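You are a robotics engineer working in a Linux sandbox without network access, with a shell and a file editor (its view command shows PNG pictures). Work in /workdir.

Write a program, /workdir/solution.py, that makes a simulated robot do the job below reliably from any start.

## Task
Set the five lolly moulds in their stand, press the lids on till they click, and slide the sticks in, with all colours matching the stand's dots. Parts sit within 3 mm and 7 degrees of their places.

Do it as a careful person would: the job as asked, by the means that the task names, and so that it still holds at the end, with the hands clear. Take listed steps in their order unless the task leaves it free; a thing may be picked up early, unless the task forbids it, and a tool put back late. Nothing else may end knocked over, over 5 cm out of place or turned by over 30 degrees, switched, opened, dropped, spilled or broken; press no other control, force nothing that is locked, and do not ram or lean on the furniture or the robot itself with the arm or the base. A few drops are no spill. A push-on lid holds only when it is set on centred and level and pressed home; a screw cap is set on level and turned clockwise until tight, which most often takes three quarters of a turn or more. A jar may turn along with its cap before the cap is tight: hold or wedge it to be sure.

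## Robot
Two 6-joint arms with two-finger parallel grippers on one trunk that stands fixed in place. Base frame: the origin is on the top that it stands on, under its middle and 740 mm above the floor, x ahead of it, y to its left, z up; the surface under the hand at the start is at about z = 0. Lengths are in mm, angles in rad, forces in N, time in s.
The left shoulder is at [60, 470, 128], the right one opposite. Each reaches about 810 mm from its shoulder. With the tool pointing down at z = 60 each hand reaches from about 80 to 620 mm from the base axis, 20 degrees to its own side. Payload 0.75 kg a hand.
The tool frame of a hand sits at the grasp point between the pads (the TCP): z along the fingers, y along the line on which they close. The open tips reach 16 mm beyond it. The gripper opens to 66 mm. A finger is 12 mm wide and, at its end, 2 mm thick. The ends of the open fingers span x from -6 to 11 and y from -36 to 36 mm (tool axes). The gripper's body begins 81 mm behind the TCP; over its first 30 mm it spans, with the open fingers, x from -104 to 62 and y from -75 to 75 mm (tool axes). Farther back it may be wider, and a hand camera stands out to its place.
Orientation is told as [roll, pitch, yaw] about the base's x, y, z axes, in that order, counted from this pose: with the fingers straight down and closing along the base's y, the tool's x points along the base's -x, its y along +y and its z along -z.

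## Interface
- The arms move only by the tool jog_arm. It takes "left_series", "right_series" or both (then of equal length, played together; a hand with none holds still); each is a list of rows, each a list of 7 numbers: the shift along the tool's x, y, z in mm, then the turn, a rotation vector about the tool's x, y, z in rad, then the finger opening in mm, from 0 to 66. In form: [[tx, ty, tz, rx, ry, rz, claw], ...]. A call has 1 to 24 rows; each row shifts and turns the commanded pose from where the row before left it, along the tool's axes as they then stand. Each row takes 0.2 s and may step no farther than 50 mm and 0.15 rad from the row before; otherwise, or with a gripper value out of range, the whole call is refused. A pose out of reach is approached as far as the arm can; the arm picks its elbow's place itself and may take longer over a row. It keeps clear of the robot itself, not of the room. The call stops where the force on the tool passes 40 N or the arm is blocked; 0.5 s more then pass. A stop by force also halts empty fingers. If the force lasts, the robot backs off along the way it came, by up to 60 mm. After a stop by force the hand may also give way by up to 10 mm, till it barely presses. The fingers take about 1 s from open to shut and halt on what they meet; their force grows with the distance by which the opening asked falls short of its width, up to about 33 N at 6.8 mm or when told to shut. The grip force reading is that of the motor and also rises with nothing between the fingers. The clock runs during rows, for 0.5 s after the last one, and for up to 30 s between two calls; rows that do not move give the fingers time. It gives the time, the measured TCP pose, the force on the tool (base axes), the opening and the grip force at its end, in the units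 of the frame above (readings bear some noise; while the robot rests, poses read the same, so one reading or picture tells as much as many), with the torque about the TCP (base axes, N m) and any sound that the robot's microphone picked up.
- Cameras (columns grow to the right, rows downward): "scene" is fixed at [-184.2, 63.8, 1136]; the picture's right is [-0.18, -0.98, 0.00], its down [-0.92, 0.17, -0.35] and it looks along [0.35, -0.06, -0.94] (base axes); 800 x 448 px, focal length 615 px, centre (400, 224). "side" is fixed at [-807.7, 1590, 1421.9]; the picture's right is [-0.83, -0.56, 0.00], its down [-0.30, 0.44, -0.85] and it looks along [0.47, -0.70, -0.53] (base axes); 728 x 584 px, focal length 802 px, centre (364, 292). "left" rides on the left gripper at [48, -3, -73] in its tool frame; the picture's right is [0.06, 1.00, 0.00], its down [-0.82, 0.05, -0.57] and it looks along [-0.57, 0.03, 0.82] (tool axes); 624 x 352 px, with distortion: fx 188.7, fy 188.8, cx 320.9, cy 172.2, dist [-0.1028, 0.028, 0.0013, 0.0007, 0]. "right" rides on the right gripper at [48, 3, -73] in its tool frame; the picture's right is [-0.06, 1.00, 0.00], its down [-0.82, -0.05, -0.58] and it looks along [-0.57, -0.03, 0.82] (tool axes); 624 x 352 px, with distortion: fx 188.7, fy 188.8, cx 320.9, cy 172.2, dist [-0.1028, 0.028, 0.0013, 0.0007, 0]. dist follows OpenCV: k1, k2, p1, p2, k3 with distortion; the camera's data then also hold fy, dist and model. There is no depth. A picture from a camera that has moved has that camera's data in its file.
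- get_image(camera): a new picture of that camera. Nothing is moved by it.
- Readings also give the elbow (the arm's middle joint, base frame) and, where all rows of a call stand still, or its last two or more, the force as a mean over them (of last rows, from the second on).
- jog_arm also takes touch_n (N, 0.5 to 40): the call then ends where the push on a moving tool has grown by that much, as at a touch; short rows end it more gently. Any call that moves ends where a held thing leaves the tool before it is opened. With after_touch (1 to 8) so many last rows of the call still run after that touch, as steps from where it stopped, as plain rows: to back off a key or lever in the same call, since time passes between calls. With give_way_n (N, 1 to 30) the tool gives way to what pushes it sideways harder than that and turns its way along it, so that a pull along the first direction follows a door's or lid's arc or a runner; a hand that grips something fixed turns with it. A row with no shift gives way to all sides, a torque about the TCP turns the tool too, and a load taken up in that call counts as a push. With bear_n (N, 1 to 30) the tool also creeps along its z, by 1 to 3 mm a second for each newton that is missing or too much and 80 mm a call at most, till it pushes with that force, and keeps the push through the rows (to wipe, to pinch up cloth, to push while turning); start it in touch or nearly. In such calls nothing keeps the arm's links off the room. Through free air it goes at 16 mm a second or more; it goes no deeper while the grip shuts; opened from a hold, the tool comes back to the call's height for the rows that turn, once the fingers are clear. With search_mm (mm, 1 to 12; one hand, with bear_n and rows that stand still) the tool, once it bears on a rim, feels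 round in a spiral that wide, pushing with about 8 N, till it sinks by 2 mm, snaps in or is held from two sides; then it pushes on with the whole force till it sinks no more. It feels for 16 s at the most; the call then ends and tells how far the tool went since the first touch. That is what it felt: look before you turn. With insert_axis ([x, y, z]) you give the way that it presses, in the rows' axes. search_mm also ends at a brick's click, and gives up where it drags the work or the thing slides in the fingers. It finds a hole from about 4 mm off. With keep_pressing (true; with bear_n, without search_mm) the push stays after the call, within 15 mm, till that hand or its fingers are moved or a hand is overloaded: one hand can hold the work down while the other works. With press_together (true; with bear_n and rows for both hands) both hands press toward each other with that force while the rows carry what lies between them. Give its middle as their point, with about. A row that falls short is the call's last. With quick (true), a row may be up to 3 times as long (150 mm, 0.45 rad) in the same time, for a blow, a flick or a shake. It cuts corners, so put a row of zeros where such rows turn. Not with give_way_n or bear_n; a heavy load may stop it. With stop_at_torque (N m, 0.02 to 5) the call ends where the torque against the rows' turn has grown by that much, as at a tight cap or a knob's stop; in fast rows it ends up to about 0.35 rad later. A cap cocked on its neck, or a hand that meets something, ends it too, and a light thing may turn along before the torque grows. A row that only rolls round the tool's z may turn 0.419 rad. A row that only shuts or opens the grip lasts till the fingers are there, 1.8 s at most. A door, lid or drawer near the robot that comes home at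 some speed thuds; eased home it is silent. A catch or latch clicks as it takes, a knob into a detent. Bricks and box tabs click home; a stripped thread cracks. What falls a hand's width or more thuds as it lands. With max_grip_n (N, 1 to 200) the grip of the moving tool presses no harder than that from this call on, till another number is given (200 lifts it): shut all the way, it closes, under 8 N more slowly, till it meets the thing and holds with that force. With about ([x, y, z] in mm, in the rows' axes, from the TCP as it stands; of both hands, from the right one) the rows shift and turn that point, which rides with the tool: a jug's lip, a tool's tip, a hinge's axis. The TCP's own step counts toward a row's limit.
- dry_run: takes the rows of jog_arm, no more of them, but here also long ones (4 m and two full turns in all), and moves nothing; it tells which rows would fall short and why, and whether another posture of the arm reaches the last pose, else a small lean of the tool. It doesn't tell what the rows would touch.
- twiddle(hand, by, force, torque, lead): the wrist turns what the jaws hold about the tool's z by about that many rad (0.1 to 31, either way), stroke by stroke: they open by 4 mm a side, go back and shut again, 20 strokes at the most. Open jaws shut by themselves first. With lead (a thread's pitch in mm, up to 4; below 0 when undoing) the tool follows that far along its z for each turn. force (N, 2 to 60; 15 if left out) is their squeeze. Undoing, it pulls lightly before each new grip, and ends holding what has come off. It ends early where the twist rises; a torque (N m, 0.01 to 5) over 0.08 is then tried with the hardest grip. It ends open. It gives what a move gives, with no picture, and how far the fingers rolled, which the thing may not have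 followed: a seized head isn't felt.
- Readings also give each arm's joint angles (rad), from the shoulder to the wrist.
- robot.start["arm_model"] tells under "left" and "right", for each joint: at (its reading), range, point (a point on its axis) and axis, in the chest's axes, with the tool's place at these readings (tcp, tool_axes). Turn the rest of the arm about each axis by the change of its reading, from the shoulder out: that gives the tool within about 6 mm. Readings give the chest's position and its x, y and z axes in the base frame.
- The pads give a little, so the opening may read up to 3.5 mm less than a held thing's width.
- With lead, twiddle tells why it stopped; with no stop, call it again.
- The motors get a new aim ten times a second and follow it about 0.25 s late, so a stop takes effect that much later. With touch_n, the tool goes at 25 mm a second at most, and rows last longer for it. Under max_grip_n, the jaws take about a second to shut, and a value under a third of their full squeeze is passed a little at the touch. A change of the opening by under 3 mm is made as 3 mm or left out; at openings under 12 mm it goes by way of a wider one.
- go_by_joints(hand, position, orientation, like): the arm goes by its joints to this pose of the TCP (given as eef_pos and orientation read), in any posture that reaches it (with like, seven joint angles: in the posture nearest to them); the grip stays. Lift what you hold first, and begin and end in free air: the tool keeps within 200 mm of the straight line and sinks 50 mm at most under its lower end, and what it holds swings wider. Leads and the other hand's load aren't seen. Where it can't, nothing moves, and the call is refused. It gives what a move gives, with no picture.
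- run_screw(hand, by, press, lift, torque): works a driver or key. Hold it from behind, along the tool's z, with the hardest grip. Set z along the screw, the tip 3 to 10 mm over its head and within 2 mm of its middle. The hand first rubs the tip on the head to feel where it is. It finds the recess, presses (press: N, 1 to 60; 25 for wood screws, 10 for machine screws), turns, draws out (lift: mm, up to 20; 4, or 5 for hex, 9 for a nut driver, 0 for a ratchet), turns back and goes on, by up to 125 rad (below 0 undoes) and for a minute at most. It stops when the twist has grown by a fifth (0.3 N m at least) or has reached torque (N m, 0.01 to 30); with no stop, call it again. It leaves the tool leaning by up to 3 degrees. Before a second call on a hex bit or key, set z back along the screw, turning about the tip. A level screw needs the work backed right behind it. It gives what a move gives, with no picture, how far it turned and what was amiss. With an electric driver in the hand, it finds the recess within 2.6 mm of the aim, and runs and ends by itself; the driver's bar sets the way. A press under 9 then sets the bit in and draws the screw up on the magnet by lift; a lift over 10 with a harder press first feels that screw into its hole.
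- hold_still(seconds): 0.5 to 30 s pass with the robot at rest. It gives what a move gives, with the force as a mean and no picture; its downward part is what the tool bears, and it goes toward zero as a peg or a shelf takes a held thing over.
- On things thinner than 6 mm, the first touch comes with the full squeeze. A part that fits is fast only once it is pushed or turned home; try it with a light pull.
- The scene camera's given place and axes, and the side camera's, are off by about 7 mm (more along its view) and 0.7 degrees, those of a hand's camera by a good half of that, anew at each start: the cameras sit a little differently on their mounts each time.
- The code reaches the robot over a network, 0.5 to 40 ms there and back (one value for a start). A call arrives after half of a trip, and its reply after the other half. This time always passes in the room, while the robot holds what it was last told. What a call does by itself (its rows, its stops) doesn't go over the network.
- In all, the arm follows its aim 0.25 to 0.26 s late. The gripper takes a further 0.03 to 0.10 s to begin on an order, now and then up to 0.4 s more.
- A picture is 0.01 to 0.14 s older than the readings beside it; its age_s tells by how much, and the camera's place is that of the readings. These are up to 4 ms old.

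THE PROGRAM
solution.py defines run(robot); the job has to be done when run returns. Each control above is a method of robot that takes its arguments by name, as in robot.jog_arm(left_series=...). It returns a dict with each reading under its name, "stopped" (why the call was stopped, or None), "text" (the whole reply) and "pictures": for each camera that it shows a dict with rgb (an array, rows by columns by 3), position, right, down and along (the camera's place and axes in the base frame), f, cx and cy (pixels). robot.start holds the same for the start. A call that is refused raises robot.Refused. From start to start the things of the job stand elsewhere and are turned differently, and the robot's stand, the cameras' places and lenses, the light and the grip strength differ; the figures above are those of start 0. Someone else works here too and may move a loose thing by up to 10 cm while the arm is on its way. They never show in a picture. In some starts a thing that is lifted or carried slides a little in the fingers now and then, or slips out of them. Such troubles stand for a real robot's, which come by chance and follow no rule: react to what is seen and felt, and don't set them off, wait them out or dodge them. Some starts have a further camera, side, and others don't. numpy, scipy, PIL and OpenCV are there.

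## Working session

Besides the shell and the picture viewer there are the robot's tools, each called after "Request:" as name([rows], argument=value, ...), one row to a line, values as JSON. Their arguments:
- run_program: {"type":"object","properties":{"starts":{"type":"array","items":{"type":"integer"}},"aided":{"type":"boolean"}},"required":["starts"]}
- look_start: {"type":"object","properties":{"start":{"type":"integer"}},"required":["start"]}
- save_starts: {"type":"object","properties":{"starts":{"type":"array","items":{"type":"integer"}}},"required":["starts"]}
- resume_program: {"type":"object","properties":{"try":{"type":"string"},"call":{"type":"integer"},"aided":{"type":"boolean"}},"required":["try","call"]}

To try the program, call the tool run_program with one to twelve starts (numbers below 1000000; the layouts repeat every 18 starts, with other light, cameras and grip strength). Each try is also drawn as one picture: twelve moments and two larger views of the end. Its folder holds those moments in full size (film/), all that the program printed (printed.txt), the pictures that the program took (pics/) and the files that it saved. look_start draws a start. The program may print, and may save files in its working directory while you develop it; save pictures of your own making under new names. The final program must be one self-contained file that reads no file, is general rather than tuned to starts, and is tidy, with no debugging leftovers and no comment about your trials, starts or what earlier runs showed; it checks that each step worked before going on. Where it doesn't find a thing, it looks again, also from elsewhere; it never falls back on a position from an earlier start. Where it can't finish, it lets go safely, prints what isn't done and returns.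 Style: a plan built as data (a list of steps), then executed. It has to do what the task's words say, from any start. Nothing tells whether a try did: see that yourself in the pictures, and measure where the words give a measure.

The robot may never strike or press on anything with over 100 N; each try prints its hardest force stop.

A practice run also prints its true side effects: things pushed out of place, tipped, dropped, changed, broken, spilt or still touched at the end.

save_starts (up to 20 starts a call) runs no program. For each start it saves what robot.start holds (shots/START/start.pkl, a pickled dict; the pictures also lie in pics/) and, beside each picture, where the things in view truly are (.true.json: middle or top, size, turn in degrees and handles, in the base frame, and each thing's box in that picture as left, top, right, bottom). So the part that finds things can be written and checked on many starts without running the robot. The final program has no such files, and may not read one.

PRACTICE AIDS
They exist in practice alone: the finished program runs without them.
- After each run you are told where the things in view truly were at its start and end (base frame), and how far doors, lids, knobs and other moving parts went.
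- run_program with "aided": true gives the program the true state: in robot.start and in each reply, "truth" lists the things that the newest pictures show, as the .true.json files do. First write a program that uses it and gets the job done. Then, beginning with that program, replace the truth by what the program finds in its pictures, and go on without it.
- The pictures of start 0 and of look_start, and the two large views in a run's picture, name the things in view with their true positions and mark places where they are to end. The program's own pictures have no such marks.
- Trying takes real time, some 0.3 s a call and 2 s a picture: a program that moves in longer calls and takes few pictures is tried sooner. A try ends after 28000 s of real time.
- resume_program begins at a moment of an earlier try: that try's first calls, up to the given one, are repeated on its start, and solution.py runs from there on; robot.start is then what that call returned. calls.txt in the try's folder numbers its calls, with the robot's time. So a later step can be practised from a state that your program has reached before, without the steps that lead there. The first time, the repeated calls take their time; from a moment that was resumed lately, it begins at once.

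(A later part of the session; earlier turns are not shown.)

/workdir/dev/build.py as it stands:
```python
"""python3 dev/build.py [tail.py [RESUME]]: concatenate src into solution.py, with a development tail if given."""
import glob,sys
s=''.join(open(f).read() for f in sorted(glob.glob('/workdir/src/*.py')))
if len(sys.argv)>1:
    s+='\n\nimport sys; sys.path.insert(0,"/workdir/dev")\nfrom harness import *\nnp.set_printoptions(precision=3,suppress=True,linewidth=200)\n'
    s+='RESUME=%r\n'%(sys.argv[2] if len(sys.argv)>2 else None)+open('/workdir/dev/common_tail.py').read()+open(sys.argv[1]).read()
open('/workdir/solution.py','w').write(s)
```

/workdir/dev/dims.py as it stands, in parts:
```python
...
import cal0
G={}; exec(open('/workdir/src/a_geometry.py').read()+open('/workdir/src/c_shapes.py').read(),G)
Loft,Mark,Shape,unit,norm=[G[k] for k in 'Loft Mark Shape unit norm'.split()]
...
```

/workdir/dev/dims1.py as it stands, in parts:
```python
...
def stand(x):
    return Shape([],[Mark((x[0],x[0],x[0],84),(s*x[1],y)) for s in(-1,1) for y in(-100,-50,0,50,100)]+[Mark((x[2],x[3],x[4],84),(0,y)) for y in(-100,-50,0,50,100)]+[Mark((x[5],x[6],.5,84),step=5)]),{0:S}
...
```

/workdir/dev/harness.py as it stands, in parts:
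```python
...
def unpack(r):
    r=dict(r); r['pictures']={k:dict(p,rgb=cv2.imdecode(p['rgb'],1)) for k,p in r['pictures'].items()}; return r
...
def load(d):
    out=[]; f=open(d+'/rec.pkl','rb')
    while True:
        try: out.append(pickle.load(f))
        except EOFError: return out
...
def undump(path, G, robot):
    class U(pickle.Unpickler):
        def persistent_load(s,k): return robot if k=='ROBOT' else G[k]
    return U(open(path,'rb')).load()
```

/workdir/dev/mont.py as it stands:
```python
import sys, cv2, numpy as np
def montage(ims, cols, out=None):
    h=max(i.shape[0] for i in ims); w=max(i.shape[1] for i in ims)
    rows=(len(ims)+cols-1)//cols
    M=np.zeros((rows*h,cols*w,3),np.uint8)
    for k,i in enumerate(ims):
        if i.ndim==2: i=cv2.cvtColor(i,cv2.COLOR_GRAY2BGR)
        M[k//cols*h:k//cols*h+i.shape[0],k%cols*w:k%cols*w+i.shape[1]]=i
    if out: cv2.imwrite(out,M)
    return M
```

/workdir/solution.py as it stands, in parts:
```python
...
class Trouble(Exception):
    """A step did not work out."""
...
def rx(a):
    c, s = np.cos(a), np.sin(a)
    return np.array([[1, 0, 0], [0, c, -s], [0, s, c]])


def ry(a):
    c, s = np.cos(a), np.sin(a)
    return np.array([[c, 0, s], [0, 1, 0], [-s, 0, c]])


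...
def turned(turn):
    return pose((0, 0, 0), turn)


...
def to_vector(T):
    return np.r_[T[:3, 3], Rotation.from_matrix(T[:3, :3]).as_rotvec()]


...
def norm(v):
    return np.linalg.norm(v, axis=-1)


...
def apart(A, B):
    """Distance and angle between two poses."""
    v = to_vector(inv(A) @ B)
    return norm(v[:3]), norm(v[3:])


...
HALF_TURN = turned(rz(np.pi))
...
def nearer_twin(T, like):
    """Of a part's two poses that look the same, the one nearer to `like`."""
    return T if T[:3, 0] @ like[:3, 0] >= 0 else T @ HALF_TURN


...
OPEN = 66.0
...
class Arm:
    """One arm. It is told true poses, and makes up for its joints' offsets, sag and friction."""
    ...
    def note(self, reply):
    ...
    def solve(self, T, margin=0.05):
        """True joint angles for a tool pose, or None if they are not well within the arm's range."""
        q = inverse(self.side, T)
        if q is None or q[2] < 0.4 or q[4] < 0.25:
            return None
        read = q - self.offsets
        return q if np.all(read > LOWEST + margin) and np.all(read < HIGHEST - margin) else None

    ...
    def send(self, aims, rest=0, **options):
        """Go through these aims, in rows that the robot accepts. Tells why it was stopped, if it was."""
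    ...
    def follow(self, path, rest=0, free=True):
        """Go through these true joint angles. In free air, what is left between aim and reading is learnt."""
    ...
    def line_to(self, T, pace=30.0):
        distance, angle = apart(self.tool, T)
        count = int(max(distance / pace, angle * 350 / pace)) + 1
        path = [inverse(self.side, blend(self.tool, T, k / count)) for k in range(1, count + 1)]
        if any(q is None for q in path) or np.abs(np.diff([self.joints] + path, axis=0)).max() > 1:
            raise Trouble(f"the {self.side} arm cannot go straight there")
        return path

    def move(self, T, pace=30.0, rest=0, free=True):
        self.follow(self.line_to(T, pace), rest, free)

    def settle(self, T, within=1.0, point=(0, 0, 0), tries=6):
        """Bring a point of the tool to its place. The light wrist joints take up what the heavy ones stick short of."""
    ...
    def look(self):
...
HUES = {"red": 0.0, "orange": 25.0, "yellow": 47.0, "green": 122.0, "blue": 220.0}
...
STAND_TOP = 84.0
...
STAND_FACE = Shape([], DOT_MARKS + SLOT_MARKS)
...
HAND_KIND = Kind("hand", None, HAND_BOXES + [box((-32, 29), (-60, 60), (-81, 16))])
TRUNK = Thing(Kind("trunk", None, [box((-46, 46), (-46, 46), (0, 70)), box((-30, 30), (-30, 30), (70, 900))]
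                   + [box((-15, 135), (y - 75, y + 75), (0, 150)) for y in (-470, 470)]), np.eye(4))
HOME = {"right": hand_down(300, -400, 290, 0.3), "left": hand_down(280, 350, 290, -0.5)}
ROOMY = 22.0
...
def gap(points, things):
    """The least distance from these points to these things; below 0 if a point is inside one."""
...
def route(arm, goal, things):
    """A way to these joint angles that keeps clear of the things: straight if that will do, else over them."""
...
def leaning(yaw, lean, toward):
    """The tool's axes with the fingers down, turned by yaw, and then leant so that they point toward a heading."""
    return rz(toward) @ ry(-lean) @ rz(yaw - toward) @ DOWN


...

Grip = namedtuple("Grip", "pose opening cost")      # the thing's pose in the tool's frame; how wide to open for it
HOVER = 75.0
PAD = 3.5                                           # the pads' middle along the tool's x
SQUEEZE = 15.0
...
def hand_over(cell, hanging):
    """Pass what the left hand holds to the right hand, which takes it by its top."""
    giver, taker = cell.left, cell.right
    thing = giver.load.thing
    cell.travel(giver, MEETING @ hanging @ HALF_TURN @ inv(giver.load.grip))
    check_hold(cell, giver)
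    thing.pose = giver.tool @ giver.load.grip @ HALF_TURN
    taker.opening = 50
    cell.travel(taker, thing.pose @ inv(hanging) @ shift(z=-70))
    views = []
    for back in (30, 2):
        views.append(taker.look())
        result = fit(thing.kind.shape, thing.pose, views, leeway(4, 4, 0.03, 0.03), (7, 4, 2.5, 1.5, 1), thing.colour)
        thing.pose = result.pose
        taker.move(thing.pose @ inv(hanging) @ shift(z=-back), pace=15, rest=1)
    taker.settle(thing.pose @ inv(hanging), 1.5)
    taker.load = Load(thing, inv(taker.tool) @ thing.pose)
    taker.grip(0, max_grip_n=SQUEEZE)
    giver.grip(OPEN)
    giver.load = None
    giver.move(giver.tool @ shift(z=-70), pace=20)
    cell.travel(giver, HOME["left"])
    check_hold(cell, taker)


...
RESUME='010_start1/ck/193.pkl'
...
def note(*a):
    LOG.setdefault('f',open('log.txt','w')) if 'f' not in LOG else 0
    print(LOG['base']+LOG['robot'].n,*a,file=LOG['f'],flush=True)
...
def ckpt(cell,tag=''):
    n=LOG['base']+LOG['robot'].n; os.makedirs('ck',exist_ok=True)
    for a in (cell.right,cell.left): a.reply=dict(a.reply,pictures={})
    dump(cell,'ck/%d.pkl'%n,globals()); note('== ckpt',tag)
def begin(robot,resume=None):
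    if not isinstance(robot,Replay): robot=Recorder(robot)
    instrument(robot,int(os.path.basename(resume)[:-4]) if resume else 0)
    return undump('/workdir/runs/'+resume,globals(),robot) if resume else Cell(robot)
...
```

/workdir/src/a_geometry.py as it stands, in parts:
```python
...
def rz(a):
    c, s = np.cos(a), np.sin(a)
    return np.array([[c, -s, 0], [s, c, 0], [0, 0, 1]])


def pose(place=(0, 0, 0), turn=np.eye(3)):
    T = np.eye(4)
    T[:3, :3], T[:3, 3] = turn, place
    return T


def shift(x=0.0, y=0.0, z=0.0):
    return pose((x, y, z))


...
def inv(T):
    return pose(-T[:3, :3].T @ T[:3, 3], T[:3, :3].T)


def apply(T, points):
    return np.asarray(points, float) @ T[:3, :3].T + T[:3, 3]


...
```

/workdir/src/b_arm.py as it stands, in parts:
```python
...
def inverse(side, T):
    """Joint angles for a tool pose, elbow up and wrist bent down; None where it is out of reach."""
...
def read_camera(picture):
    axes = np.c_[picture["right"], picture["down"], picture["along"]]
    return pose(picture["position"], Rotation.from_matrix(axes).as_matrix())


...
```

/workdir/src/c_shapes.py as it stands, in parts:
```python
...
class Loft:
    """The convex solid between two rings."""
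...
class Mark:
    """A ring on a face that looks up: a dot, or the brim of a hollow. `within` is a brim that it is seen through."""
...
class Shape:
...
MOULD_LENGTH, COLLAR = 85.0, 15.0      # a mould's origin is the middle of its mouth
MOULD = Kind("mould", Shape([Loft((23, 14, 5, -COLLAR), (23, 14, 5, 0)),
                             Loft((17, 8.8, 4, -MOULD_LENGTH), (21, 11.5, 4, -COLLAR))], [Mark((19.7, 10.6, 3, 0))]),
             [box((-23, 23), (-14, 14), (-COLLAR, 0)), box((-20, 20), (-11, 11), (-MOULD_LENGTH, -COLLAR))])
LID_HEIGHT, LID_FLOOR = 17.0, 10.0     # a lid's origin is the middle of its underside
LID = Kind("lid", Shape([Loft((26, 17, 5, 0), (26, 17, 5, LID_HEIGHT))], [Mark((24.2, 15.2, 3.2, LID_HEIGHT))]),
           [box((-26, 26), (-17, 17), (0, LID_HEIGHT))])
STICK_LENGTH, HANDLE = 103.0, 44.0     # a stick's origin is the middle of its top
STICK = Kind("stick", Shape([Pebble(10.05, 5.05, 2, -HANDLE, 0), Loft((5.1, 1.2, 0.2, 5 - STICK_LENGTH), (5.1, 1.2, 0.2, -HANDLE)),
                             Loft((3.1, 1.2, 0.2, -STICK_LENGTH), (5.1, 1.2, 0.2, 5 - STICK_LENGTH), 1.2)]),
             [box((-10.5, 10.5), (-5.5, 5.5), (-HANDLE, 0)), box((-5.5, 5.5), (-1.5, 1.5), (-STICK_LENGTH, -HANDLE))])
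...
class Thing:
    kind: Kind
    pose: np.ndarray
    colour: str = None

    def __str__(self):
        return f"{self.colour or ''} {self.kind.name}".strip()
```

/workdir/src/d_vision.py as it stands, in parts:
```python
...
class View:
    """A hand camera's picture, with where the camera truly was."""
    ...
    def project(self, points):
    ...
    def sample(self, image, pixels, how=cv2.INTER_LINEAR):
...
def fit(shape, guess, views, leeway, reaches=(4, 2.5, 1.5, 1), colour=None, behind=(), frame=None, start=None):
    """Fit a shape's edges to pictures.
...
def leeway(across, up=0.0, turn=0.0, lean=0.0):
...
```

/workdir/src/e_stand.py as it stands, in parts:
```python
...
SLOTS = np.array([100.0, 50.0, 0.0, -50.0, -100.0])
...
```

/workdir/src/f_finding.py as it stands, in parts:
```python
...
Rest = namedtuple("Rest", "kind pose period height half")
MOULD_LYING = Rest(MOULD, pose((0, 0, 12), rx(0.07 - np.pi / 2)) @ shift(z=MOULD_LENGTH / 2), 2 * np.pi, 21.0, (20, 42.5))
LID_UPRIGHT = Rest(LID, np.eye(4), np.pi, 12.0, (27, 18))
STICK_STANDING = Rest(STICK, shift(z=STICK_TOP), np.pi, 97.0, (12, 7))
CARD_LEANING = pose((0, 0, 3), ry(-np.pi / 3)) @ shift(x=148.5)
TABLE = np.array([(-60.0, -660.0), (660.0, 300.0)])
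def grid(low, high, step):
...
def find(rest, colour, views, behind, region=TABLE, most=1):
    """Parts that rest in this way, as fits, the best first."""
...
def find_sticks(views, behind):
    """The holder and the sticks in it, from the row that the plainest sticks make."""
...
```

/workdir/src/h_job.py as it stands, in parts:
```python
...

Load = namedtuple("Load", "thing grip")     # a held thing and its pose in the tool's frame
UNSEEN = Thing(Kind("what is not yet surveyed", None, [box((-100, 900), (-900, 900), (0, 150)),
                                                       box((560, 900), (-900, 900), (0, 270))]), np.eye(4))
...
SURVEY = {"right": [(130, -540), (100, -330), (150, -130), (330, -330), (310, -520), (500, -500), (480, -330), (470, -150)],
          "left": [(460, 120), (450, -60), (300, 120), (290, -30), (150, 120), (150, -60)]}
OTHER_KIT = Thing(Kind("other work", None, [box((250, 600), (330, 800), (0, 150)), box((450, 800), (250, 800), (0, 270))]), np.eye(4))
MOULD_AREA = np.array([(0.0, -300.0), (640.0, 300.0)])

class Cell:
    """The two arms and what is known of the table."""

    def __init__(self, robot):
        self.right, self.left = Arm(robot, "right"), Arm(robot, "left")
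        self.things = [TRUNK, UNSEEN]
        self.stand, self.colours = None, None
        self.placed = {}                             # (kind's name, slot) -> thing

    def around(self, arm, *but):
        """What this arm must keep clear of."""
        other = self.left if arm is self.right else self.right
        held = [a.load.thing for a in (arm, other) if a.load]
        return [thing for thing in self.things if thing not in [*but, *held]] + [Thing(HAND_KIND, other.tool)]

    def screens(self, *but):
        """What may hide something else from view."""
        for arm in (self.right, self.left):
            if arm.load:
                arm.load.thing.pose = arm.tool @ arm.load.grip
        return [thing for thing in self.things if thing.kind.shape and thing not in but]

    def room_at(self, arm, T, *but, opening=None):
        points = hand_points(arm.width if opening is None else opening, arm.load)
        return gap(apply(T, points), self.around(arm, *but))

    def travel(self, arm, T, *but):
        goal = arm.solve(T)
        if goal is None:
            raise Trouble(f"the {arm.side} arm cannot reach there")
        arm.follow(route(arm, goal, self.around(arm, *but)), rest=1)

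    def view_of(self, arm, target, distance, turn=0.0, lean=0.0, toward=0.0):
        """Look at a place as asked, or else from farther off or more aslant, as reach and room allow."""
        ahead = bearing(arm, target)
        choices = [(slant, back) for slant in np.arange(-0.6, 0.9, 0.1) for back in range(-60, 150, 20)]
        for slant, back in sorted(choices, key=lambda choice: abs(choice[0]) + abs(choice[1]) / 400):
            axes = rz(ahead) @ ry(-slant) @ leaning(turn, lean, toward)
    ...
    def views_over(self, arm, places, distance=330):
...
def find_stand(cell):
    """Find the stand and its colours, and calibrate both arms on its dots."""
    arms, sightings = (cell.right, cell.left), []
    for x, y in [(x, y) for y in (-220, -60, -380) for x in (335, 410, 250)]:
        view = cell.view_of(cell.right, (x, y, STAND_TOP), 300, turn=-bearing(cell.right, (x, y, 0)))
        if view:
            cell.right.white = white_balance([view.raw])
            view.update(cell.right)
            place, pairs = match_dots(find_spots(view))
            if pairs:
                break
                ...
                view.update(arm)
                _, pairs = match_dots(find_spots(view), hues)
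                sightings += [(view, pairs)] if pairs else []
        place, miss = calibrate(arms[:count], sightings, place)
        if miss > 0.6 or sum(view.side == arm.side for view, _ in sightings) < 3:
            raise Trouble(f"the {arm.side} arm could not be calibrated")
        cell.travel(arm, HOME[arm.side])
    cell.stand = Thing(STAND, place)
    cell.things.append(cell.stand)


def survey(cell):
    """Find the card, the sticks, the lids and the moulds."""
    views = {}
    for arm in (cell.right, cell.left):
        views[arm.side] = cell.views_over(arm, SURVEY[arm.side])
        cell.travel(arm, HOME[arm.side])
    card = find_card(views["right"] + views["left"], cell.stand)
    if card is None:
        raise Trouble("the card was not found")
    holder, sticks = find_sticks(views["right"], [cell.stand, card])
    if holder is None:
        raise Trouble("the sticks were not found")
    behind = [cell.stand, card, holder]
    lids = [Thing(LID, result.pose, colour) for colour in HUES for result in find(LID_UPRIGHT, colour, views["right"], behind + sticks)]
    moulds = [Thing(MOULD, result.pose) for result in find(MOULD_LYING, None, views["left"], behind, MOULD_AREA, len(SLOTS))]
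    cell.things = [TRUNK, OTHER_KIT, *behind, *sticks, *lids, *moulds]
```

```bash
cd /workdir && grep -v settle runs/015_start1/log.txt | cut -c1-190
```

```text
194 grip right 0 {'max_grip_n': 200} -> 33.3 32.2 None
195 fit check_hold red m 0.86 n 152 [0.0 0.0 -1.6 | -0.1 0.1 0.1] at [ 300.3 -115.4  102.2]
199 0 1.5 0 [0.1 2.0 0.1 | 0.0 0.1 0.1] [0.2 1.2 -1.5 | -0.2 0.2 0.0] [0.2 0.8 -4.1 | -0.2 0.2 0.1] [0.41, 1.35, 6.21]
206 0 2.5 0 [-0.3 1.8 0.7 | -0.1 -0.2 0.2] [-0.4 1.1 -1.6 | 0.0 0.1 0.1] [-0.2 1.2 -4.0 | -0.1 0.2 0.1] [0.96, 1.96, 5.87]
214 0 -3.5 0 [1.6 -3.7 -0.1 | -0.0 -0.3 0.2] [0.5 -3.7 -0.3 | 0.0 -0.1 0.1] [-0.3 -3.7 -0.2 | -0.0 0.1 0.1] [-1.5, 0.11, 11.37]
219 1.5 0 0 [0.1 0.9 1.1 | 0.1 0.3 -0.1] [0.7 0.5 -2.7 | 0.0 -0.1 0.1] [0.6 0.3 -4.0 | -0.0 -0.0 -0.2] [1.21, -0.09, 4.91]
227 -2.5 0 0 [-2.2 -0.8 -0.2 | -0.2 -0.1 0.1] [-2.2 -0.8 -0.2 | 0.0 0.2 0.1] [-2.9 -1.3 -0.6 | -0.4 -0.0 0.1] [-0.23, 0.03, 9.91]
234 3.5 0 0 [3.0 -1.2 0.3 | -0.2 -0.1 0.2] [0.8 -0.9 -0.4 | -0.1 0.4 0.1] [1.1 -1.2 -0.9 | -0.3 0.4 -0.2] [1.27, 0.22, 9.49]
239 0 0 0.07 [-0.3 -0.3 -0.3 | -0.1 -0.1 4.2] [-0.5 -0.7 -0.6 | -0.2 -0.1 4.2] [-0.6 -0.8 -0.6 | -0.4 0.1 4.2] [1.75, 0.42, 12.97]
246 0 0 0 [-0.8 -0.6 1.2 | -0.1 0.0 0.3] [-1.0 -0.8 -1.5 | -0.1 0.0 0.3] [-0.8 -1.2 -4.4 | -0.1 0.0 0.3] [0.6, 0.74, 2.81]
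248 fit check_hold red m 0.85 n 152 [-0.0 0.0 -0.3 | -0.1 0.8 -0.1] at [ 300.6 -113.9  108.6]
250 grip right 42 {} -> 42.3 0.2 None
252 grip right 13 {} -> 13.3 0.1 None
253 fit run red m 0.69 n 135 [0.9 0.8 0.3 | -0.4 -3.6 0.5] at [ 300.2 -114.1   94.8]
255 2 [-1.0 -0.6 -1.2 | -0.0 -0.2 -0.0] [1.21, 0.31, 3.7] 13.3
256 -2 [-1.0 -0.4 -1.0 | -0.1 -0.3 0.2] [1.28, 0.18, 11.65] 13.3
257 SOUND heard: snap
257 -6 [-0.6 -0.7 -0.1 | -0.3 -0.3 -0.4] [-0.34, -2.44, 13.31] 13.9
258 -10 [-0.7 -0.5 -0.1 | -0.3 -0.3 0.3] [-0.34, -2.72, 18.62] 14.2
259 -14 [-0.6 -0.5 -0.2 | -0.8 -0.7 0.2] [-0.95, -3.03, 22.62] 14.2
260 -18 [-0.5 -0.5 -0.3 | -1.1 -0.9 0.0] [-2.52, -4.97, 26.7] 14.5
261 -22 [-0.5 -0.3 -0.2 | -1.3 -1.1 0.0] [-3.21, -5.92, 31.7] 14.8
262 -26 [-0.5 -0.2 -0.2 | -1.5 -1.4 0.1] [-4.76, -8.43, 36.5] 15.1
263 STOP right stopped in row 6 (right hand): the force on the tool passed its limit at 46 N (the readings are from after the stop); the commanded pose is now the measured one
```

```bash
cd /workdir && cat >> dev/core.py <<'EOF'
from harness import load,unpack,undump,Replay,End
def fmt(v): return '['+' '.join('%.1f'%x for x in v[:3])+' | '+' '.join('%.1f'%np.degrees(x) for x in v[3:])+']'
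def views_of(run,ck=None,base=0):
    """call number -> View, using the calibration of a checkpoint"""
    d=glob.glob('/workdir/runs/'+run+'*')[0]
    ck='/workdir/runs/'+ck if ck else sorted(glob.glob(d+'/ck/*.pkl'),key=lambda f:int(os.path.basename(f)[:-4]))[0]
    cell=undump(ck,globals(),None); out={}; width={'left':66,'right':66}
    for n,(m,k,r) in enumerate(load(d)):
        if isinstance(r,str): continue
        for s in width: width[s]=r.get(s+'_width',width[s])
        if m=='get_image' and k['camera'] in width:
            a=getattr(cell,k['camera']); p=unpack(r)['pictures'][a.side]; a.read=inverse(a.side,read_camera(p)@inv(a.given_mount)); a.width=width[a.side]; out[base+n]=View(p,a)
    return cell,out
EOF
cat > dev/l1.py <<'EOF'
exec(open('/workdir/dev/core.py').read())
cell,V=views_of('010_start1',None,174)
S=lambda k:cell.stand.pose@shift(0,SLOTS[k],94)
cases=[(176,'red',pose((178,-183.7,-.3),rz(np.radians(23)))),(178,'red',pose((178,-183.7,-.3),rz(np.radians(23)))),(211,'orange',pose((405.9,-300.8,-.9),rz(np.radians(49)))),(213,'orange',pose((405.9,-300.8,-.9),rz(np.radians(49)))),(209,'red',S(0)),(244,'orange',S(1)),(244,'red',S(0))]
ims=[]
for n,c,T in cases[1:6:1]:
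    v=V[n]; r=fit(LID.shape,T,[v],leeway(2,1,.1,.001),colour=c)
    x,y=np.meshgrid(np.arange(-30,30,.1),np.arange(-20,20,.1))
    for z in (17,10):
        im=v.sample(v.raw,v.project(apply(r.pose,np.stack([x,y,0*x+z],-1))),cv2.INTER_CUBIC)[:,:,::-1]; im=np.clip(im.astype(float)*1.4,0,255).astype(np.uint8).copy()
        for a in (-26,-24,-22,-7,-5,5,7,22,24,26): cv2.line(im,(300+10*a,190),(300+10*a,210),(255,255,0))
        for a in (-17,-15,-13,-4,-2,2,4,13,15,17): cv2.line(im,(290,200+10*a),(310,200+10*a),(255,255,0))
        ims.append(im)
montage([ims[k] for k in (0,4,8,1,5,9)],3,'v/a.png')
EOF
python3 dev/l1.py
```

```text
(no output)
```

View /workdir/v/a.png

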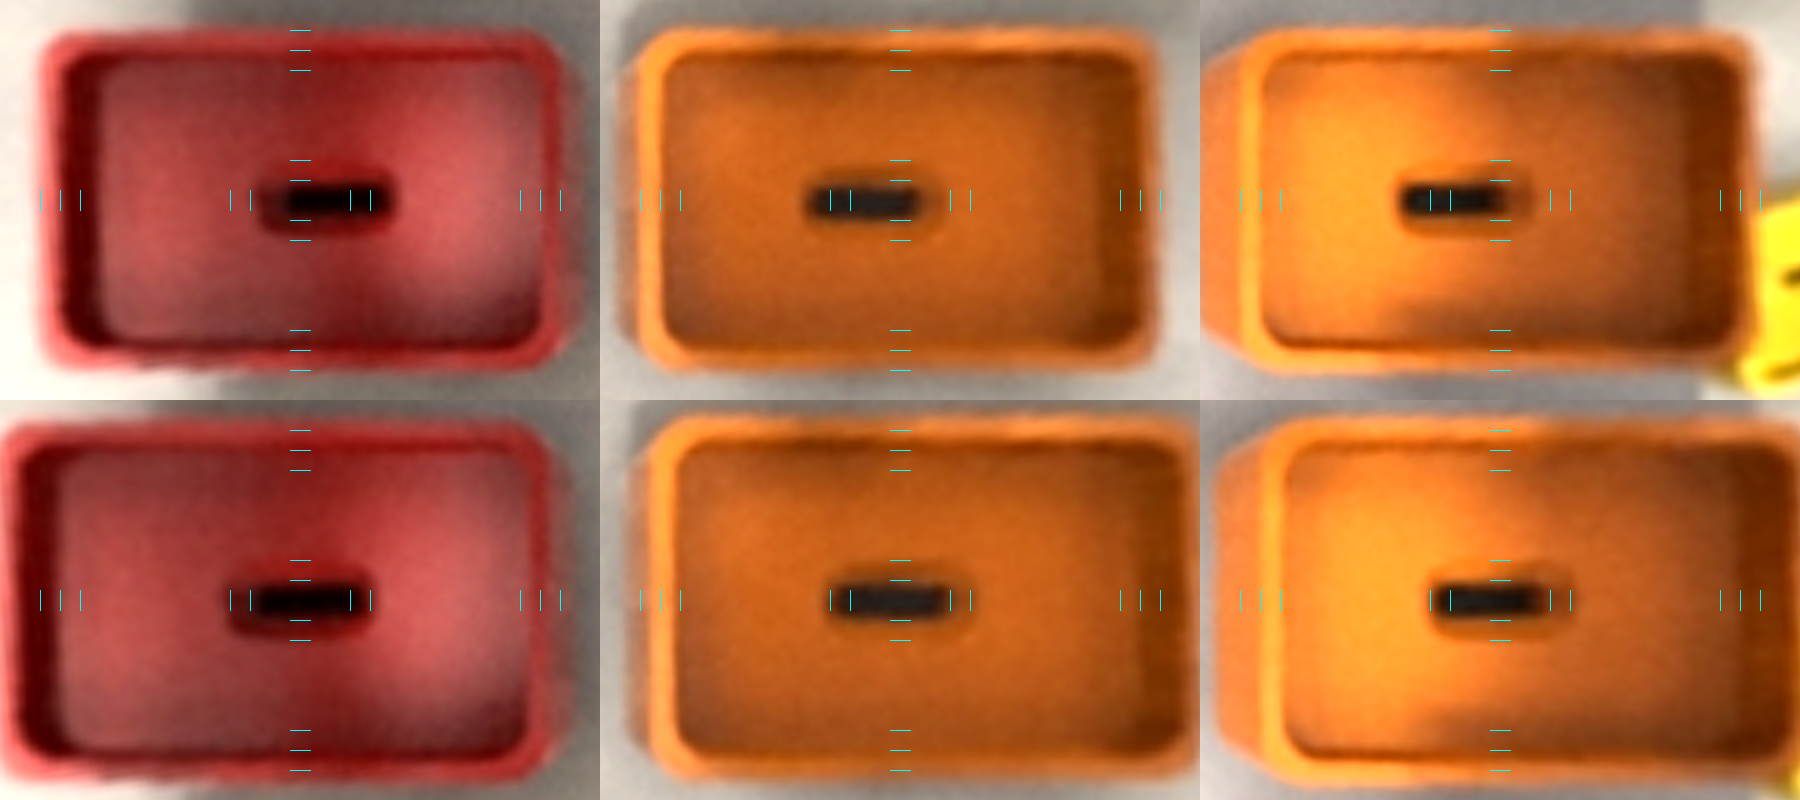

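```bash
cd /workdir && python3 - <<'EOF'
s=open('/workdir/src/c_shapes.py').read()
s=s.replace("Shape([Loft((26, 17, 5, 0), (26, 17, 5, LID_HEIGHT))], [Mark((24.2, 15.2, 3.2, LID_HEIGHT))])","Shape([Loft((26, 17, 5.5, 0), (26, 17, 5.5, LID_HEIGHT))], [Mark((23.9, 15, 3.8, LID_HEIGHT))])")
s=s.replace("""    colour: str = None

    def __str__""","""    colour: str = None
    lost: bool = False      # then the pose is where it was last known to be

    def __str__""")
open('/workdir/src/c_shapes.py','w').write(s)

s=open('/workdir/src/f_finding.py').read()
s=s.replace("""CARD_LEANING =""","""STICK_LYING = Rest(STICK, pose((0, 0, 5), rx(-np.pi / 2)) @ shift(z=HANDLE / 2), 2 * np.pi, 8.0, (10, 22))
RESTS = [MOULD_LYING, LID_UPRIGHT, STICK_STANDING, STICK_LYING]
CARD_LEANING =""")
open('/workdir/src/f_finding.py','w').write(s)

s=open('/workdir/src/h_job.py').read()
a=s.index("class Cell:"); b=s.index("    def room_at(")
s=s[:a]+'''class Cell:
    """The two arms and what is known of the table."""

    def __init__(self, robot):
        self.arms = self.right, self.left = Arm(robot, "right"), Arm(robot, "left")
        self.fixtures, self.parts = [TRUNK, UNSEEN], []
        self.stand, self.holder, self.colours = None, None, None
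        self.placed = {}                                # (kind's name, slot) -> part

    def other(self, arm):
        return self.left if arm is self.right else self.right

    def things(self, *but):
        for arm in self.arms:
            if arm.load:
                arm.load.thing.pose = arm.tool @ arm.load.grip
        return [thing for thing in self.fixtures + self.parts if not thing.lost and thing not in but]

    def screens(self, *but):
        """What may hide something else from view."""
        return [thing for thing in self.things(*but) if thing.kind.shape]

    def around(self, arm, *but):
        """What this arm must keep clear of."""
        return self.things(*but, arm.load and arm.load.thing) + [Thing(HAND_KIND, self.other(arm).tool)]

    def loose(self, kind, colour=None):
        return [part for part in self.parts if part.kind is kind and part.colour == colour and part not in self.placed.values()]

'''+s[b:]
s=s.replace("    cell.things.append(cell.stand)\n","")
a=s.index("    holder, sticks = find_sticks(views")
s=s[:a]+'''    cell.holder, sticks = find_sticks(views["right"], [cell.stand, card])
    if cell.holder is None:
        raise Trouble("the sticks were not found")
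    behind = [cell.stand, card, cell.holder]
    cell.fixtures, cell.parts = [TRUNK, OTHER_KIT, *behind], sticks
    for rest, colour, side, area, count in [(LID_UPRIGHT, colour, "right", TABLE, 1) for colour in HUES] + [
            (MOULD_LYING, None, "left", MOULD_AREA, len(SLOTS))]:
        found = find(rest, colour, views[side], behind + sticks, area, count)
        cell.parts = cell.parts + [Thing(rest.kind, result.pose, colour) for result in found]
        cell.parts += [Thing(rest.kind, shift(*area.mean(0)), colour, lost=True) for _ in range(count - len(found))]
'''
s=s.replace("arms, sightings = (cell.right, cell.left), []","arms, sightings = cell.arms, []")
open('/workdir/src/h_job.py','w').write(s)
EOF
cat > src/i_handling.py <<'EOF'


# ---------------------------------------------------------------- picking up and handing over

Grip = namedtuple("Grip", "pose opening cost")      # the part's pose in the tool's frame; how wide to open for it
HOVER = 75.0
PAD = 3.5                                           # the pads' middle along the tool's x
SQUEEZE = 18.0
ON_SIDE = np.array([[0, 0, 1], [1, 0, 0], [0, 1, 0]])
FROM_ABOVE = np.diag([1.0, -1.0, -1.0])
MEETING = pose((260, 50, 165), leaning(*np.radians([120, 45, 30])))


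def grips(depth, along, axes, quarters, openings, tilts=(0.0,)):
    """Grips with the part's z in the given way, for each of its quarter turns. The first opening is the best."""
    return [Grip(shift(PAD, 0, depth) @ turned(ry(tilt)) @ pose((along, 0, 0), axes @ rz(quarter * np.pi / 2)), opening,
                 20 * abs(tilt) + 2.5 * rank) for quarter in quarters for tilt in tilts for rank, opening in enumerate(openings)]


TILTS = np.arange(-3, 4) / 10
TOP_GRIPS = {"mould": grips(1, 0, FROM_ABOVE, (0, 2), (48, 38)),
             "lid": grips(19, 0, FROM_ABOVE, (0, 2), (54, 44)) + grips(19, 0, FROM_ABOVE, (1, 3), (OPEN, 61)),
             "stick": grips(-4, 0, FROM_ABOVE, (0, 2), (24, 19))}
SIDE_GRIPS = {"mould": grips(8, 50, ON_SIDE, (0, 2), (OPEN, 54), TILTS),
              "lid": [],
              "stick": grips(12.5, 36, ON_SIDE, (0, 2), (40, 30), TILTS)}


def either_way(grips):
    return grips + [grip._replace(pose=shift(x=PAD) @ HALF_TURN @ shift(x=-PAD) @ grip.pose, cost=grip.cost + 1) for grip in grips]


def choose_grip(cell, arm, part, grips):
    """The grip from above that is in reach and leaves the most room; None if there is none."""
    best = (-np.inf, None)
    for grip in grips:
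        poses = [part.pose @ inv(grip.pose) @ shift(z=-back) for back in (0, HOVER / 2, HOVER)]
        postures = [arm.solve(T, margin=0.1) if T[2, 2] < -0.75 else None for T in poses]
        if all(q is not None for q in postures):
            cost = grip.cost + 0.3 * abs(postures[0][5] - postures[0][0])
            if 12 - cost > best[0]:
                room = min(cell.room_at(arm, T, part, opening=grip.opening) for T in poses)
                if room > 1.5:
                    best = max(best, (min(room, 12) - cost, grip), key=lambda pair: pair[0])
    return best[1]


def middle(part):
    return apply(part.pose, part.kind.boxes[0].mean(0) if part.kind is not MOULD else (0, 0, -MOULD_LENGTH / 2))


def locate(cell, part, views):
    """Refine a resting part's pose."""
    result = fit(part.kind.shape, part.pose, views, leeway(6, 2, 0.15, 0.01), (6, 4, 2.5, 1.5, 1), part.colour,
                 cell.screens(part), frame=pose(middle(part)))
    if result.match < 0.55 or result.count < 30:
        part.lost = True
        raise Trouble(f"the {part} is not where it was")
    part.pose = result.pose


def search(cell, part):
    """Look for a lost part where it last was, then round about, then all over the table."""
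    last, views = middle(part)[:2], []
    ring = [last + 130 * np.array([np.cos(a), np.sin(a)]) for a in np.arange(6) * np.pi / 3]
    for places, reach in (([last + (0, 50), last - (0, 50)], 160), (ring, 300), (SURVEY["right"] + SURVEY["left"], 1000)):
        for arm in cell.arms:
            mine = [place for place in places if (place[1] > -90) == (arm is cell.left)]
            views += cell.views_over(arm, mine)
            cell.travel(arm, HOME[arm.side])
        area = np.clip([last - reach, last + reach], *TABLE)
        found = [(result.match, Thing(part.kind, result.pose)) for rest in RESTS if rest.kind is part.kind
                 for result in find(rest, part.colour, views, cell.screens(), area, 3)]
        found = [(match, thing) for match, thing in found if gap(middle(thing)[None], cell.things(cell.holder)) > 0]
        if found:
            part.pose, part.lost = max(found, key=lambda pair: pair[0])[1].pose, False
            return
    raise Trouble(f"the {part} was not found")


def check_hold(cell, arm):
    """Measure how the held part sits in the fingers, and give the view."""
    part, view = arm.load.thing, arm.look()
    result = fit(part.kind.shape, view.tool @ arm.load.grip, [view], [4, 1, 4, 0.02, 0.12, 0.02], (6, 4, 2.5, 1.5, 1),
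                 part.colour, frame=view.tool @ shift(PAD, 0, 8))
    if result.match < 0.45:
        raise Trouble(f"the {part} is not seen in the fingers")
    arm.load = Load(part, inv(view.tool) @ result.pose)
    return view


def close_on(arm, part, grip):
    """Shut the fingers on a part that lies between them."""
    across = np.abs(grip.pose[1, :3]) @ np.diff(part.kind.boxes[0], axis=0)[0]
    arm.grip(0, max_grip_n=SQUEEZE)
    if not across - 11 < arm.width < across + 3 or arm.width < 6:
        arm.grip(grip.opening)
        return False
    arm.load = Load(part, inv(arm.tool) @ part.pose)
    return True


def let_go(arm, by=8.0, back=45.0):
    """Open the fingers a little and draw the hand back."""
    part = arm.load.thing
    part.pose, arm.load = arm.tool @ arm.load.grip, None
    arm.grip(min(arm.width + by, OPEN))
    arm.move(arm.tool @ shift(z=-back), pace=20, rest=1)


def pick(cell, arm, part, grip):
    tool_at = lambda back: part.pose @ inv(grip.pose) @ shift(z=-back)
    cell.travel(cell.other(arm), HOME[cell.other(arm).side])
    arm.opening = grip.opening
    cell.travel(arm, tool_at(HOVER))
    views = []
    for back in (36, 1):
        views.append(arm.look())
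        locate(cell, part, views[-1:])
        arm.move(tool_at(back), pace=18, rest=1)
    arm.settle(tool_at(0), 1.5)
    if not close_on(arm, part, grip):
        part.lost = True
        raise Trouble(f"the {part} was not between the fingers")
    arm.move(tool_at(HOVER), pace=20, rest=1)


def put_down(cell, arm):
    """Lay the held part on a free spot of the table that both hands reach."""
    check_hold(cell, arm)
    part, best = arm.load.thing, (8.0, None)
    for rest, twin, yaw in product(RESTS, (np.eye(4), HALF_TURN), np.radians([0, 30, -30, 90, -90, 180])):
        T = turned(rz(yaw)) @ rest.pose @ twin @ inv(arm.load.grip)
        if rest.kind is part.kind and rest is not STICK_STANDING and T[2, 2] < -0.8:
            for spot in grid((160, -40), (320, 40), 40).reshape(-1, 3):
                there = pose(spot) @ T
                if all(arm.solve(there @ shift(z=-back), 0.1) is not None for back in (0, HOVER)):
                    merit = min(cell.room_at(arm, there, opening=OPEN), 40) - 3 * abs(yaw) - norm(spot - (240, 0, 0)) / 30
                    best = max(best, (merit, there), key=lambda pair: pair[0])
    if best[1] is None:
        raise Trouble(f"there is no free spot for the {part}")
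    cell.travel(arm, best[1] @ shift(z=-HOVER))
    arm.move(shift(z=-1) @ best[1], pace=12, rest=1, free=False)
    let_go(arm, 12, HOVER)


def hand_over(cell):
    """Pass what the left hand holds to the right hand, which takes it by its top."""
    giver, taker = cell.left, cell.right
    part = giver.load.thing
    grip = TOP_GRIPS[part.kind.name][0]
    held = giver.load.grip if giver.load.grip[2, 1] > 0 else giver.load.grip @ HALF_TURN
    giver.load = Load(part, held @ HALF_TURN)
    cell.travel(giver, MEETING @ grip.pose @ inv(giver.load.grip))
    check_hold(cell, giver)
    tool_at = lambda back: giver.tool @ giver.load.grip @ inv(grip.pose) @ shift(z=-back)
    taker.opening = grip.opening
    cell.travel(taker, tool_at(70))
    taker.move(tool_at(32), pace=20, rest=1)
    result = fit(part.kind.shape, giver.tool @ giver.load.grip, [taker.look()], leeway(3, 3, 0.02, 0.02), (6, 4, 2.5, 1.5, 1), part.colour)
    if result.match < 0.45:
        raise Trouble(f"the {part} is not seen in the other hand")
    part.pose = result.pose
    taker.move(part.pose @ inv(grip.pose), pace=15, rest=1)
    taker.settle(part.pose @ inv(grip.pose), 1.5)
    if not close_on(taker, part, grip):
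        raise Trouble(f"the {part} was not between the fingers")
    let_go(giver, 20, 70)
    cell.travel(giver, HOME["left"])


def fetch(cell, part):
    """Get a part into the right hand, held by its top."""
    right, left, name = cell.right, cell.left, part.kind.name
    while not (right.load or left.load):
        if part.lost:
            search(cell, part)
        ways = [(right, TOP_GRIPS[name], False), (left, SIDE_GRIPS[name], False),
                (right, either_way(SIDE_GRIPS[name]), True), (left, either_way(SIDE_GRIPS[name]) + TOP_GRIPS[name], True)]
        for arm, choices, shuttle in ways:
            if grip := choose_grip(cell, arm, part, choices):
                pick(cell, arm, part, grip)
                if shuttle:
                    put_down(cell, arm)
                break
        else:
            raise Trouble(f"there is no way to grip the {part}")
    if left.load:
        hand_over(cell)
EOF
cat > src/j_fitting.py <<'EOF'


# ---------------------------------------------------------------- fitting the parts

# How a part sits: on what, how far its origin is above that one's, how far it sinks after it enters, and its lowest point.
Seat = namedtuple("Seat", "under height depth lowest")
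SEATS = {"mould": Seat(None, STAND_TOP + COLLAR, MOULD_LENGTH - COLLAR, -MOULD_LENGTH),
         "lid": Seat("mould", -4.5, 4.5, 0.0),
         "stick": Seat("lid", LID_FLOOR + HANDLE, STICK_LENGTH - HANDLE, -STICK_LENGTH)}
PRESS_GRIP = pose((PAD, 0, 16 + LID_FLOOR), FROM_ABOVE)     # a lid, when the fingertips stand in its tray


def seat_pose(cell, name, slot):
    seat = SEATS[name]
    base = cell.placed[seat.under, slot].pose if seat.under else cell.stand.pose @ shift(y=SLOTS[slot])
    return base @ shift(z=seat.height)


def move_stand(cell, T):
    for part in cell.placed.values():
        part.pose = T @ inv(cell.stand.pose) @ part.pose
    cell.stand.pose = T


def locate_stand(cell, view):
    result = fit(STAND_FACE, cell.stand.pose, [view], leeway(3, 2, 0.02), (5, 3, 1.5, 1), behind=cell.screens(cell.stand),
                 frame=cell.stand.pose @ shift(z=STAND_TOP))
    if result.match < 0.5:
        raise Trouble("the stand is not where it was")
    move_stand(cell, result.pose)


def locate_seated(cell, part, slot, view):
    """Refine the pose of a part that should be in its seat. Tells whether it is."""
    seat = seat_pose(cell, part.kind.name, slot)
    result = fit(part.kind.shape, seat, [view], leeway(1.5, 1, 0.03, 0.01), (4, 2.5, 1.5, 1), part.colour, cell.screens(part))
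    distance, angle = apart(seat, result.pose)
    off = to_vector(inv(seat) @ result.pose)
    part.pose = seat @ pose((*off[:2], 0), rz(off[5]))
    return result.match > 0.5 and distance < 2.5 and angle < 0.07


def facing(cell, arm, T, grip, lift):
    """Of a seat's two poses that look the same, the one that suits the hand better."""
    def merit(twin):
        tool = twin @ inv(grip)
        q = arm.solve(shift(z=lift) @ tool, 0.15)
        return -np.inf if q is None or arm.solve(tool, 0.15) is None else -abs(q[5])
    return max((np.eye(4), HALF_TURN), key=lambda half: merit(T @ half))


def insert(cell, part, slot):
    """Lower the part that the right hand holds into its seat, and let go."""
    arm, name = cell.right, part.kind.name
    seat = SEATS[name]
    half = facing(cell, arm, seat_pose(cell, name, slot), arm.load.grip, seat.depth + 30)
    tool_at = lambda height: seat_pose(cell, name, slot) @ half @ shift(z=height) @ inv(arm.load.grip)
    height_now = lambda: (inv(seat_pose(cell, name, slot)) @ arm.tool @ arm.load.grip)[2, 3]
    cell.travel(arm, tool_at(seat.depth + 38) @ shift(x=-45))
    view = check_hold(cell, arm)
    locate_stand(cell, view)
    if seat.under and not locate_seated(cell, cell.placed[seat.under, slot], slot, view):
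        raise Trouble(f"the {cell.placed[seat.under, slot]} is not seen in its seat")
    arm.follow(arm.line_to(tool_at(seat.depth + 22), 20))
    arm.move(tool_at(seat.depth + 5), pace=10, rest=1)
    arm.settle(tool_at(seat.depth + 4), 0.9, apply(arm.load.grip, (0, 0, seat.lowest)), tries=4)
    arm.move(tool_at(seat.depth - 8), pace=5, rest=1, free=False)
    if height_now() > seat.depth - 2.8:
        raise Trouble(f"the {part} caught on the rim")
    if seat.depth > 8:
        arm.move(tool_at(-3), pace=10, rest=1, free=False)
        if height_now() > 3.5:
            raise Trouble(f"the {part} did not go all the way in")
    let_go(arm)
    view = arm.look()
    locate_stand(cell, view)
    if not locate_seated(cell, part, slot, view):
        part.lost = True
        raise Trouble(f"the {part} is not in its seat")
    cell.placed[name, slot] = part


def set_mould(cell, slot):
    def readiness(mould):
        held = any(arm.load and arm.load.thing is mould for arm in cell.arms)
        handy = not mould.lost and choose_grip(cell, cell.left, mould, SIDE_GRIPS["mould"]) is not None
        return held, not mould.lost, handy, -norm(middle(mould) - MEETING[:3, 3])
    loose = cell.loose(MOULD)
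    mould = next((mould for mould in loose if mould.lost), None) or max(loose, key=readiness)
    fetch(cell, mould)
    insert(cell, mould, slot)


def set_lid(cell, slot):
    lid, = cell.loose(LID, cell.colours[slot])
    fetch(cell, lid)
    insert(cell, lid, slot)


def press_lid(cell, slot):
    """Press on the lid's tray with the fingertips, ever harder, till it clicks."""
    arm, lid = cell.right, cell.placed["lid", slot]
    half = nearer_twin(lid.pose, arm.tool @ PRESS_GRIP) if abs(arm.tool[:3, 0] @ lid.pose[:3, 0]) > 0.9 else None
    T = (lid.pose @ facing(cell, arm, lid.pose, PRESS_GRIP, 40) if half is None else half) @ inv(PRESS_GRIP)
    arm.opening, arm.heard = 13.0, ""
    cell.travel(arm, T @ shift(z=-30))
    arm.move(T @ shift(z=-11), pace=10, rest=1)
    arm.settle(T @ shift(z=-10), 1.8, tries=3)
    for depth in (6, 11, 15, 18, 21, 24):
        arm.move(T @ shift(z=depth), pace=8, rest=2, free=False)
        if "snap" in arm.heard or arm.reply["right_wrist_force"][2] > 31:
            break
    arm.move(T @ shift(z=-40), pace=15, free=False)
    if "snap" not in arm.heard:
        raise Trouble(f"the {lid} did not click")


def slide_stick(cell, slot):
    stick, = cell.loose(STICK, cell.colours[slot])
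    fetch(cell, stick)
    insert(cell, stick, slot)


def clear_hands(cell):
    for arm in cell.arms:
        cell.travel(arm, HOME[arm.side])


def recover(cell):
    """Note what has left the fingers, and draw the hands back into free air."""
    for arm in cell.arms:
        arm.send([], rest=2)
        if arm.load and arm.width < 5:
            arm.load.thing.pose, arm.load.thing.lost, arm.load = arm.tool @ arm.load.grip, True, None
            arm.grip(30)
        if cell.room_at(arm, arm.tool) < ROOMY:
            arm.move(arm.tool @ shift(z=-60), pace=15, free=False)
EOF
cat > src/z_run.py <<'EOF'


# ---------------------------------------------------------------- the plan

Step = namedtuple("Step", "action slot")
TRIES = 5

PLAN = ([Step(get_ready, None), Step(find_stand, None), Step(survey, None)]
        + [Step(set_mould, slot) for slot in range(len(SLOTS))]
        + [Step(action, slot) for slot in range(len(SLOTS)) for action in (set_lid, press_lid)]
        + [Step(slide_stick, slot) for slot in range(len(SLOTS))]
        + [Step(clear_hands, None)])


def carry_out(cell, step):
    """Try a step, and again after a mishap. Tells whether it was done."""
    for _ in range(TRIES):
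        try:
            step.action(cell) if step.slot is None else step.action(cell, step.slot)
            return True
        except Trouble as trouble:
            print(f"{step.action.__name__} {step.slot}: {trouble}")
            recover(cell)
    return False


def run(robot):
    cell = Cell(robot)
    for step in PLAN:
        if not carry_out(cell, step):
            print("not done")
            return
EOF
cat > dev/tail_run.py <<'EOF'
def run(robot):
    cell=begin(robot,RESUME); first=getattr(cell,'step',0); t0=time.time()
    G=globals(); rec0=recover
    def rec1(cell):
        note('TROUBLE',sys.exc_info()[1]); rec0(cell); ckpt(cell,'recovered')
    G['recover']=rec1
    for k,step in enumerate(PLAN):
        if k<first: continue
        cell.step=k
        if k>2: ckpt(cell,'%s %s t=%d'%(step.action.__name__,step.slot,time.time()-t0))
        if not carry_out(cell,step): print('NOT DONE',step.action.__name__,step.slot); return
    print('ALL DONE')
EOF
python3 - <<'EOF'
s=open('/workdir/src/h_job.py').read()
s=s.replace("""        arm.follow(route(arm, goal, self.around(arm, *but)), rest=1)""","""        if np.abs(goal - arm.joints).max() > 0.03 or T is not HOME[arm.side]:
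            arm.follow(route(arm, goal, self.around(arm, *but)), rest=1)""")
open('/workdir/src/h_job.py','w').write(s)
EOF
python3 dev/build.py dev/tail_run.py && python3 -c "
exec(open('solution.py').read())"
```

```text
(no output)
```

Request:
run_program(starts=[0,2])

```text
start 0: the program ran to its end; ended at 354 s after 230 calls; force stops 0; side effects: none; picture: runs/016_start0/film.png
truly, at the start (base frame, mm): lolly mould middle [106.0, -95.0, 12.0], turned 76.0 degrees; lolly stick middle [373.0, -506.0, 58.0], turned -78.0 degrees; lolly mould middle [195.0, -32.0, 12.0], turned 108.0 degrees; lolly stick middle [352.0, -407.0, 58.0], turned -78.0 degrees; lolly mould middle [321.0, 4.0, 12.0], turned 96.0 degrees; lolly stick middle [380.0, -540.0, 58.0], turned -78.0 degrees; lolly mould middle [156.0, 126.0, 12.0], turned 69.0 degrees; lolly stick middle [366.0, -473.0, 58.0], turned -78.0 degrees; lolly mould middle [421.0, 129.0, 12.0], turned 109.0 degrees; lolly stick middle [359.0, -440.0, 58.0], turned -78.0 degrees; mould lid middle [201.0, -474.0, 9.0], turned -90.0 degrees; mould lid middle [198.0, -352.0, 9.0], turned 31.0 degrees; mould lid middle [404.0, -147.0, 9.0], turned -155.0 degrees; mould lid middle [159.0, -200.0, 9.0], turned 34.0 degrees; mould lid middle [80.0, -284.0, 9.0], turned 68.0 degrees; ice block middle [420.0, 560.0, 44.0], turned -90.0 degrees
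truly, at the end (base frame, mm): lolly mould middle [306.0, -314.0, 57.0], turned 90.0 degrees; lolly stick middle [373.0, -506.0, 58.0], turned -78.0 degrees; lolly mould middle [305.0, -164.0, 57.0], turned 90.0 degrees; lolly stick middle [352.0, -407.0, 58.0], turned -78.0 degrees; lolly mould middle [305.0, -115.0, 57.0], turned 90.0 degrees; lolly stick middle [380.0, -540.0, 58.0], turned -78.0 degrees; lolly mould middle [306.0, -215.0, 57.0], turned 90.0 degrees; lolly stick middle [366.0, -473.0, 58.0], turned -78.0 degrees; lolly mould middle [306.0, -265.0, 57.0], turned 90.0 degrees; lolly stick middle [359.0, -440.0, 58.0], turned -78.0 degrees; mould lid middle [201.0, -474.0, 9.0], turned -90.0 degrees; mould lid middle [198.0, -352.0, 9.0], turned 31.0 degrees; mould lid middle [404.0, -147.0, 9.0], turned -155.0 degrees; mould lid middle [159.0, -200.0, 9.0], turned 34.0 degrees; mould lid middle [80.0, -284.0, 9.0], turned 68.0 degrees; lolly stand middle [305.0, -215.0, 42.0], turned -90.0 degrees
set_lid 0: there is no way to grip the red lid
set_lid 0: there is no way to grip the red lid
set_lid 0: there is no way to grip the red lid
set_lid 0: there is no way to grip the red lid
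set_lid 0: there is no way to grip the red lid
NOT DONE set_lid 0

start 2: the program ran to its end; ended at 263 s after 194 calls; force stops 0; side effects: none; picture: runs/016_start2/film.png
truly, at the start (base frame, mm): lolly mould middle [158.0, 31.0, 12.0], turned 115.0 degrees; lolly stick middle [411.0, -345.0, 58.0], turned -86.0 degrees; lolly mould middle [264.0, 54.0, 12.0], turned 94.0 degrees; lolly stick middle [405.0, -243.0, 58.0], turned -86.0 degrees; lolly mould middle [415.0, 57.0, 12.0], turned 75.0 degrees; lolly stick middle [414.0, -379.0, 58.0], turned -86.0 degrees; lolly mould middle [168.0, 172.0, 12.0], turned 90.0 degrees; lolly stick middle [409.0, -311.0, 58.0], turned -86.0 degrees; lolly mould middle [338.0, 186.0, 12.0], turned 81.0 degrees; lolly stick middle [407.0, -277.0, 58.0], turned -86.0 degrees; mould lid middle [338.0, -482.0, 9.0], turned 143.0 degrees; mould lid middle [179.0, -264.0, 9.0], turned 52.0 degrees; mould lid middle [116.0, -177.0, 9.0], turned 143.0 degrees; mould lid middle [179.0, -71.0, 9.0], turned -141.0 degrees; mould lid middle [244.0, -383.0, 9.0], turned -151.0 degrees; lolly stand middle [305.0, -165.0, 42.0], turned -90.0 degrees
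truly, at the end (base frame, mm): lolly mould middle [158.0, 31.0, 12.0], turned 115.0 degrees; lolly stick middle [411.0, -345.0, 58.0], turned -86.0 degrees; lolly mould middle [264.0, 54.0, 12.0], turned 94.0 degrees; lolly stick middle [405.0, -243.0, 58.0], turned -86.0 degrees; lolly mould middle [415.0, 57.0, 12.0], turned 75.0 degrees; lolly stick middle [414.0, -379.0, 58.0], turned -86.0 degrees; lolly mould middle [168.0, 172.0, 12.0], turned 90.0 degrees; lolly stick middle [409.0, -311.0, 58.0], turned -86.0 degrees; lolly mould middle [338.0, 186.0, 12.0], turned 81.0 degrees; lolly stick middle [407.0, -277.0, 58.0], turned -86.0 degrees; mould lid middle [338.0, -482.0, 9.0], turned 143.0 degrees; mould lid middle [179.0, -264.0, 9.0], turned 52.0 degrees; mould lid middle [116.0, -177.0, 9.0], turned 143.0 degrees; mould lid middle [179.0, -71.0, 9.0], turned -141.0 degrees; mould lid middle [244.0, -383.0, 9.0], turned -151.0 degrees; short divider middle [349.0, 375.0, 35.0], turned -90.0 degrees
survey None: the sticks were not found
survey None: the sticks were not found
survey None: the sticks were not found
survey None: the sticks were not found
survey None: the sticks were not found
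NOT DONE survey None
```

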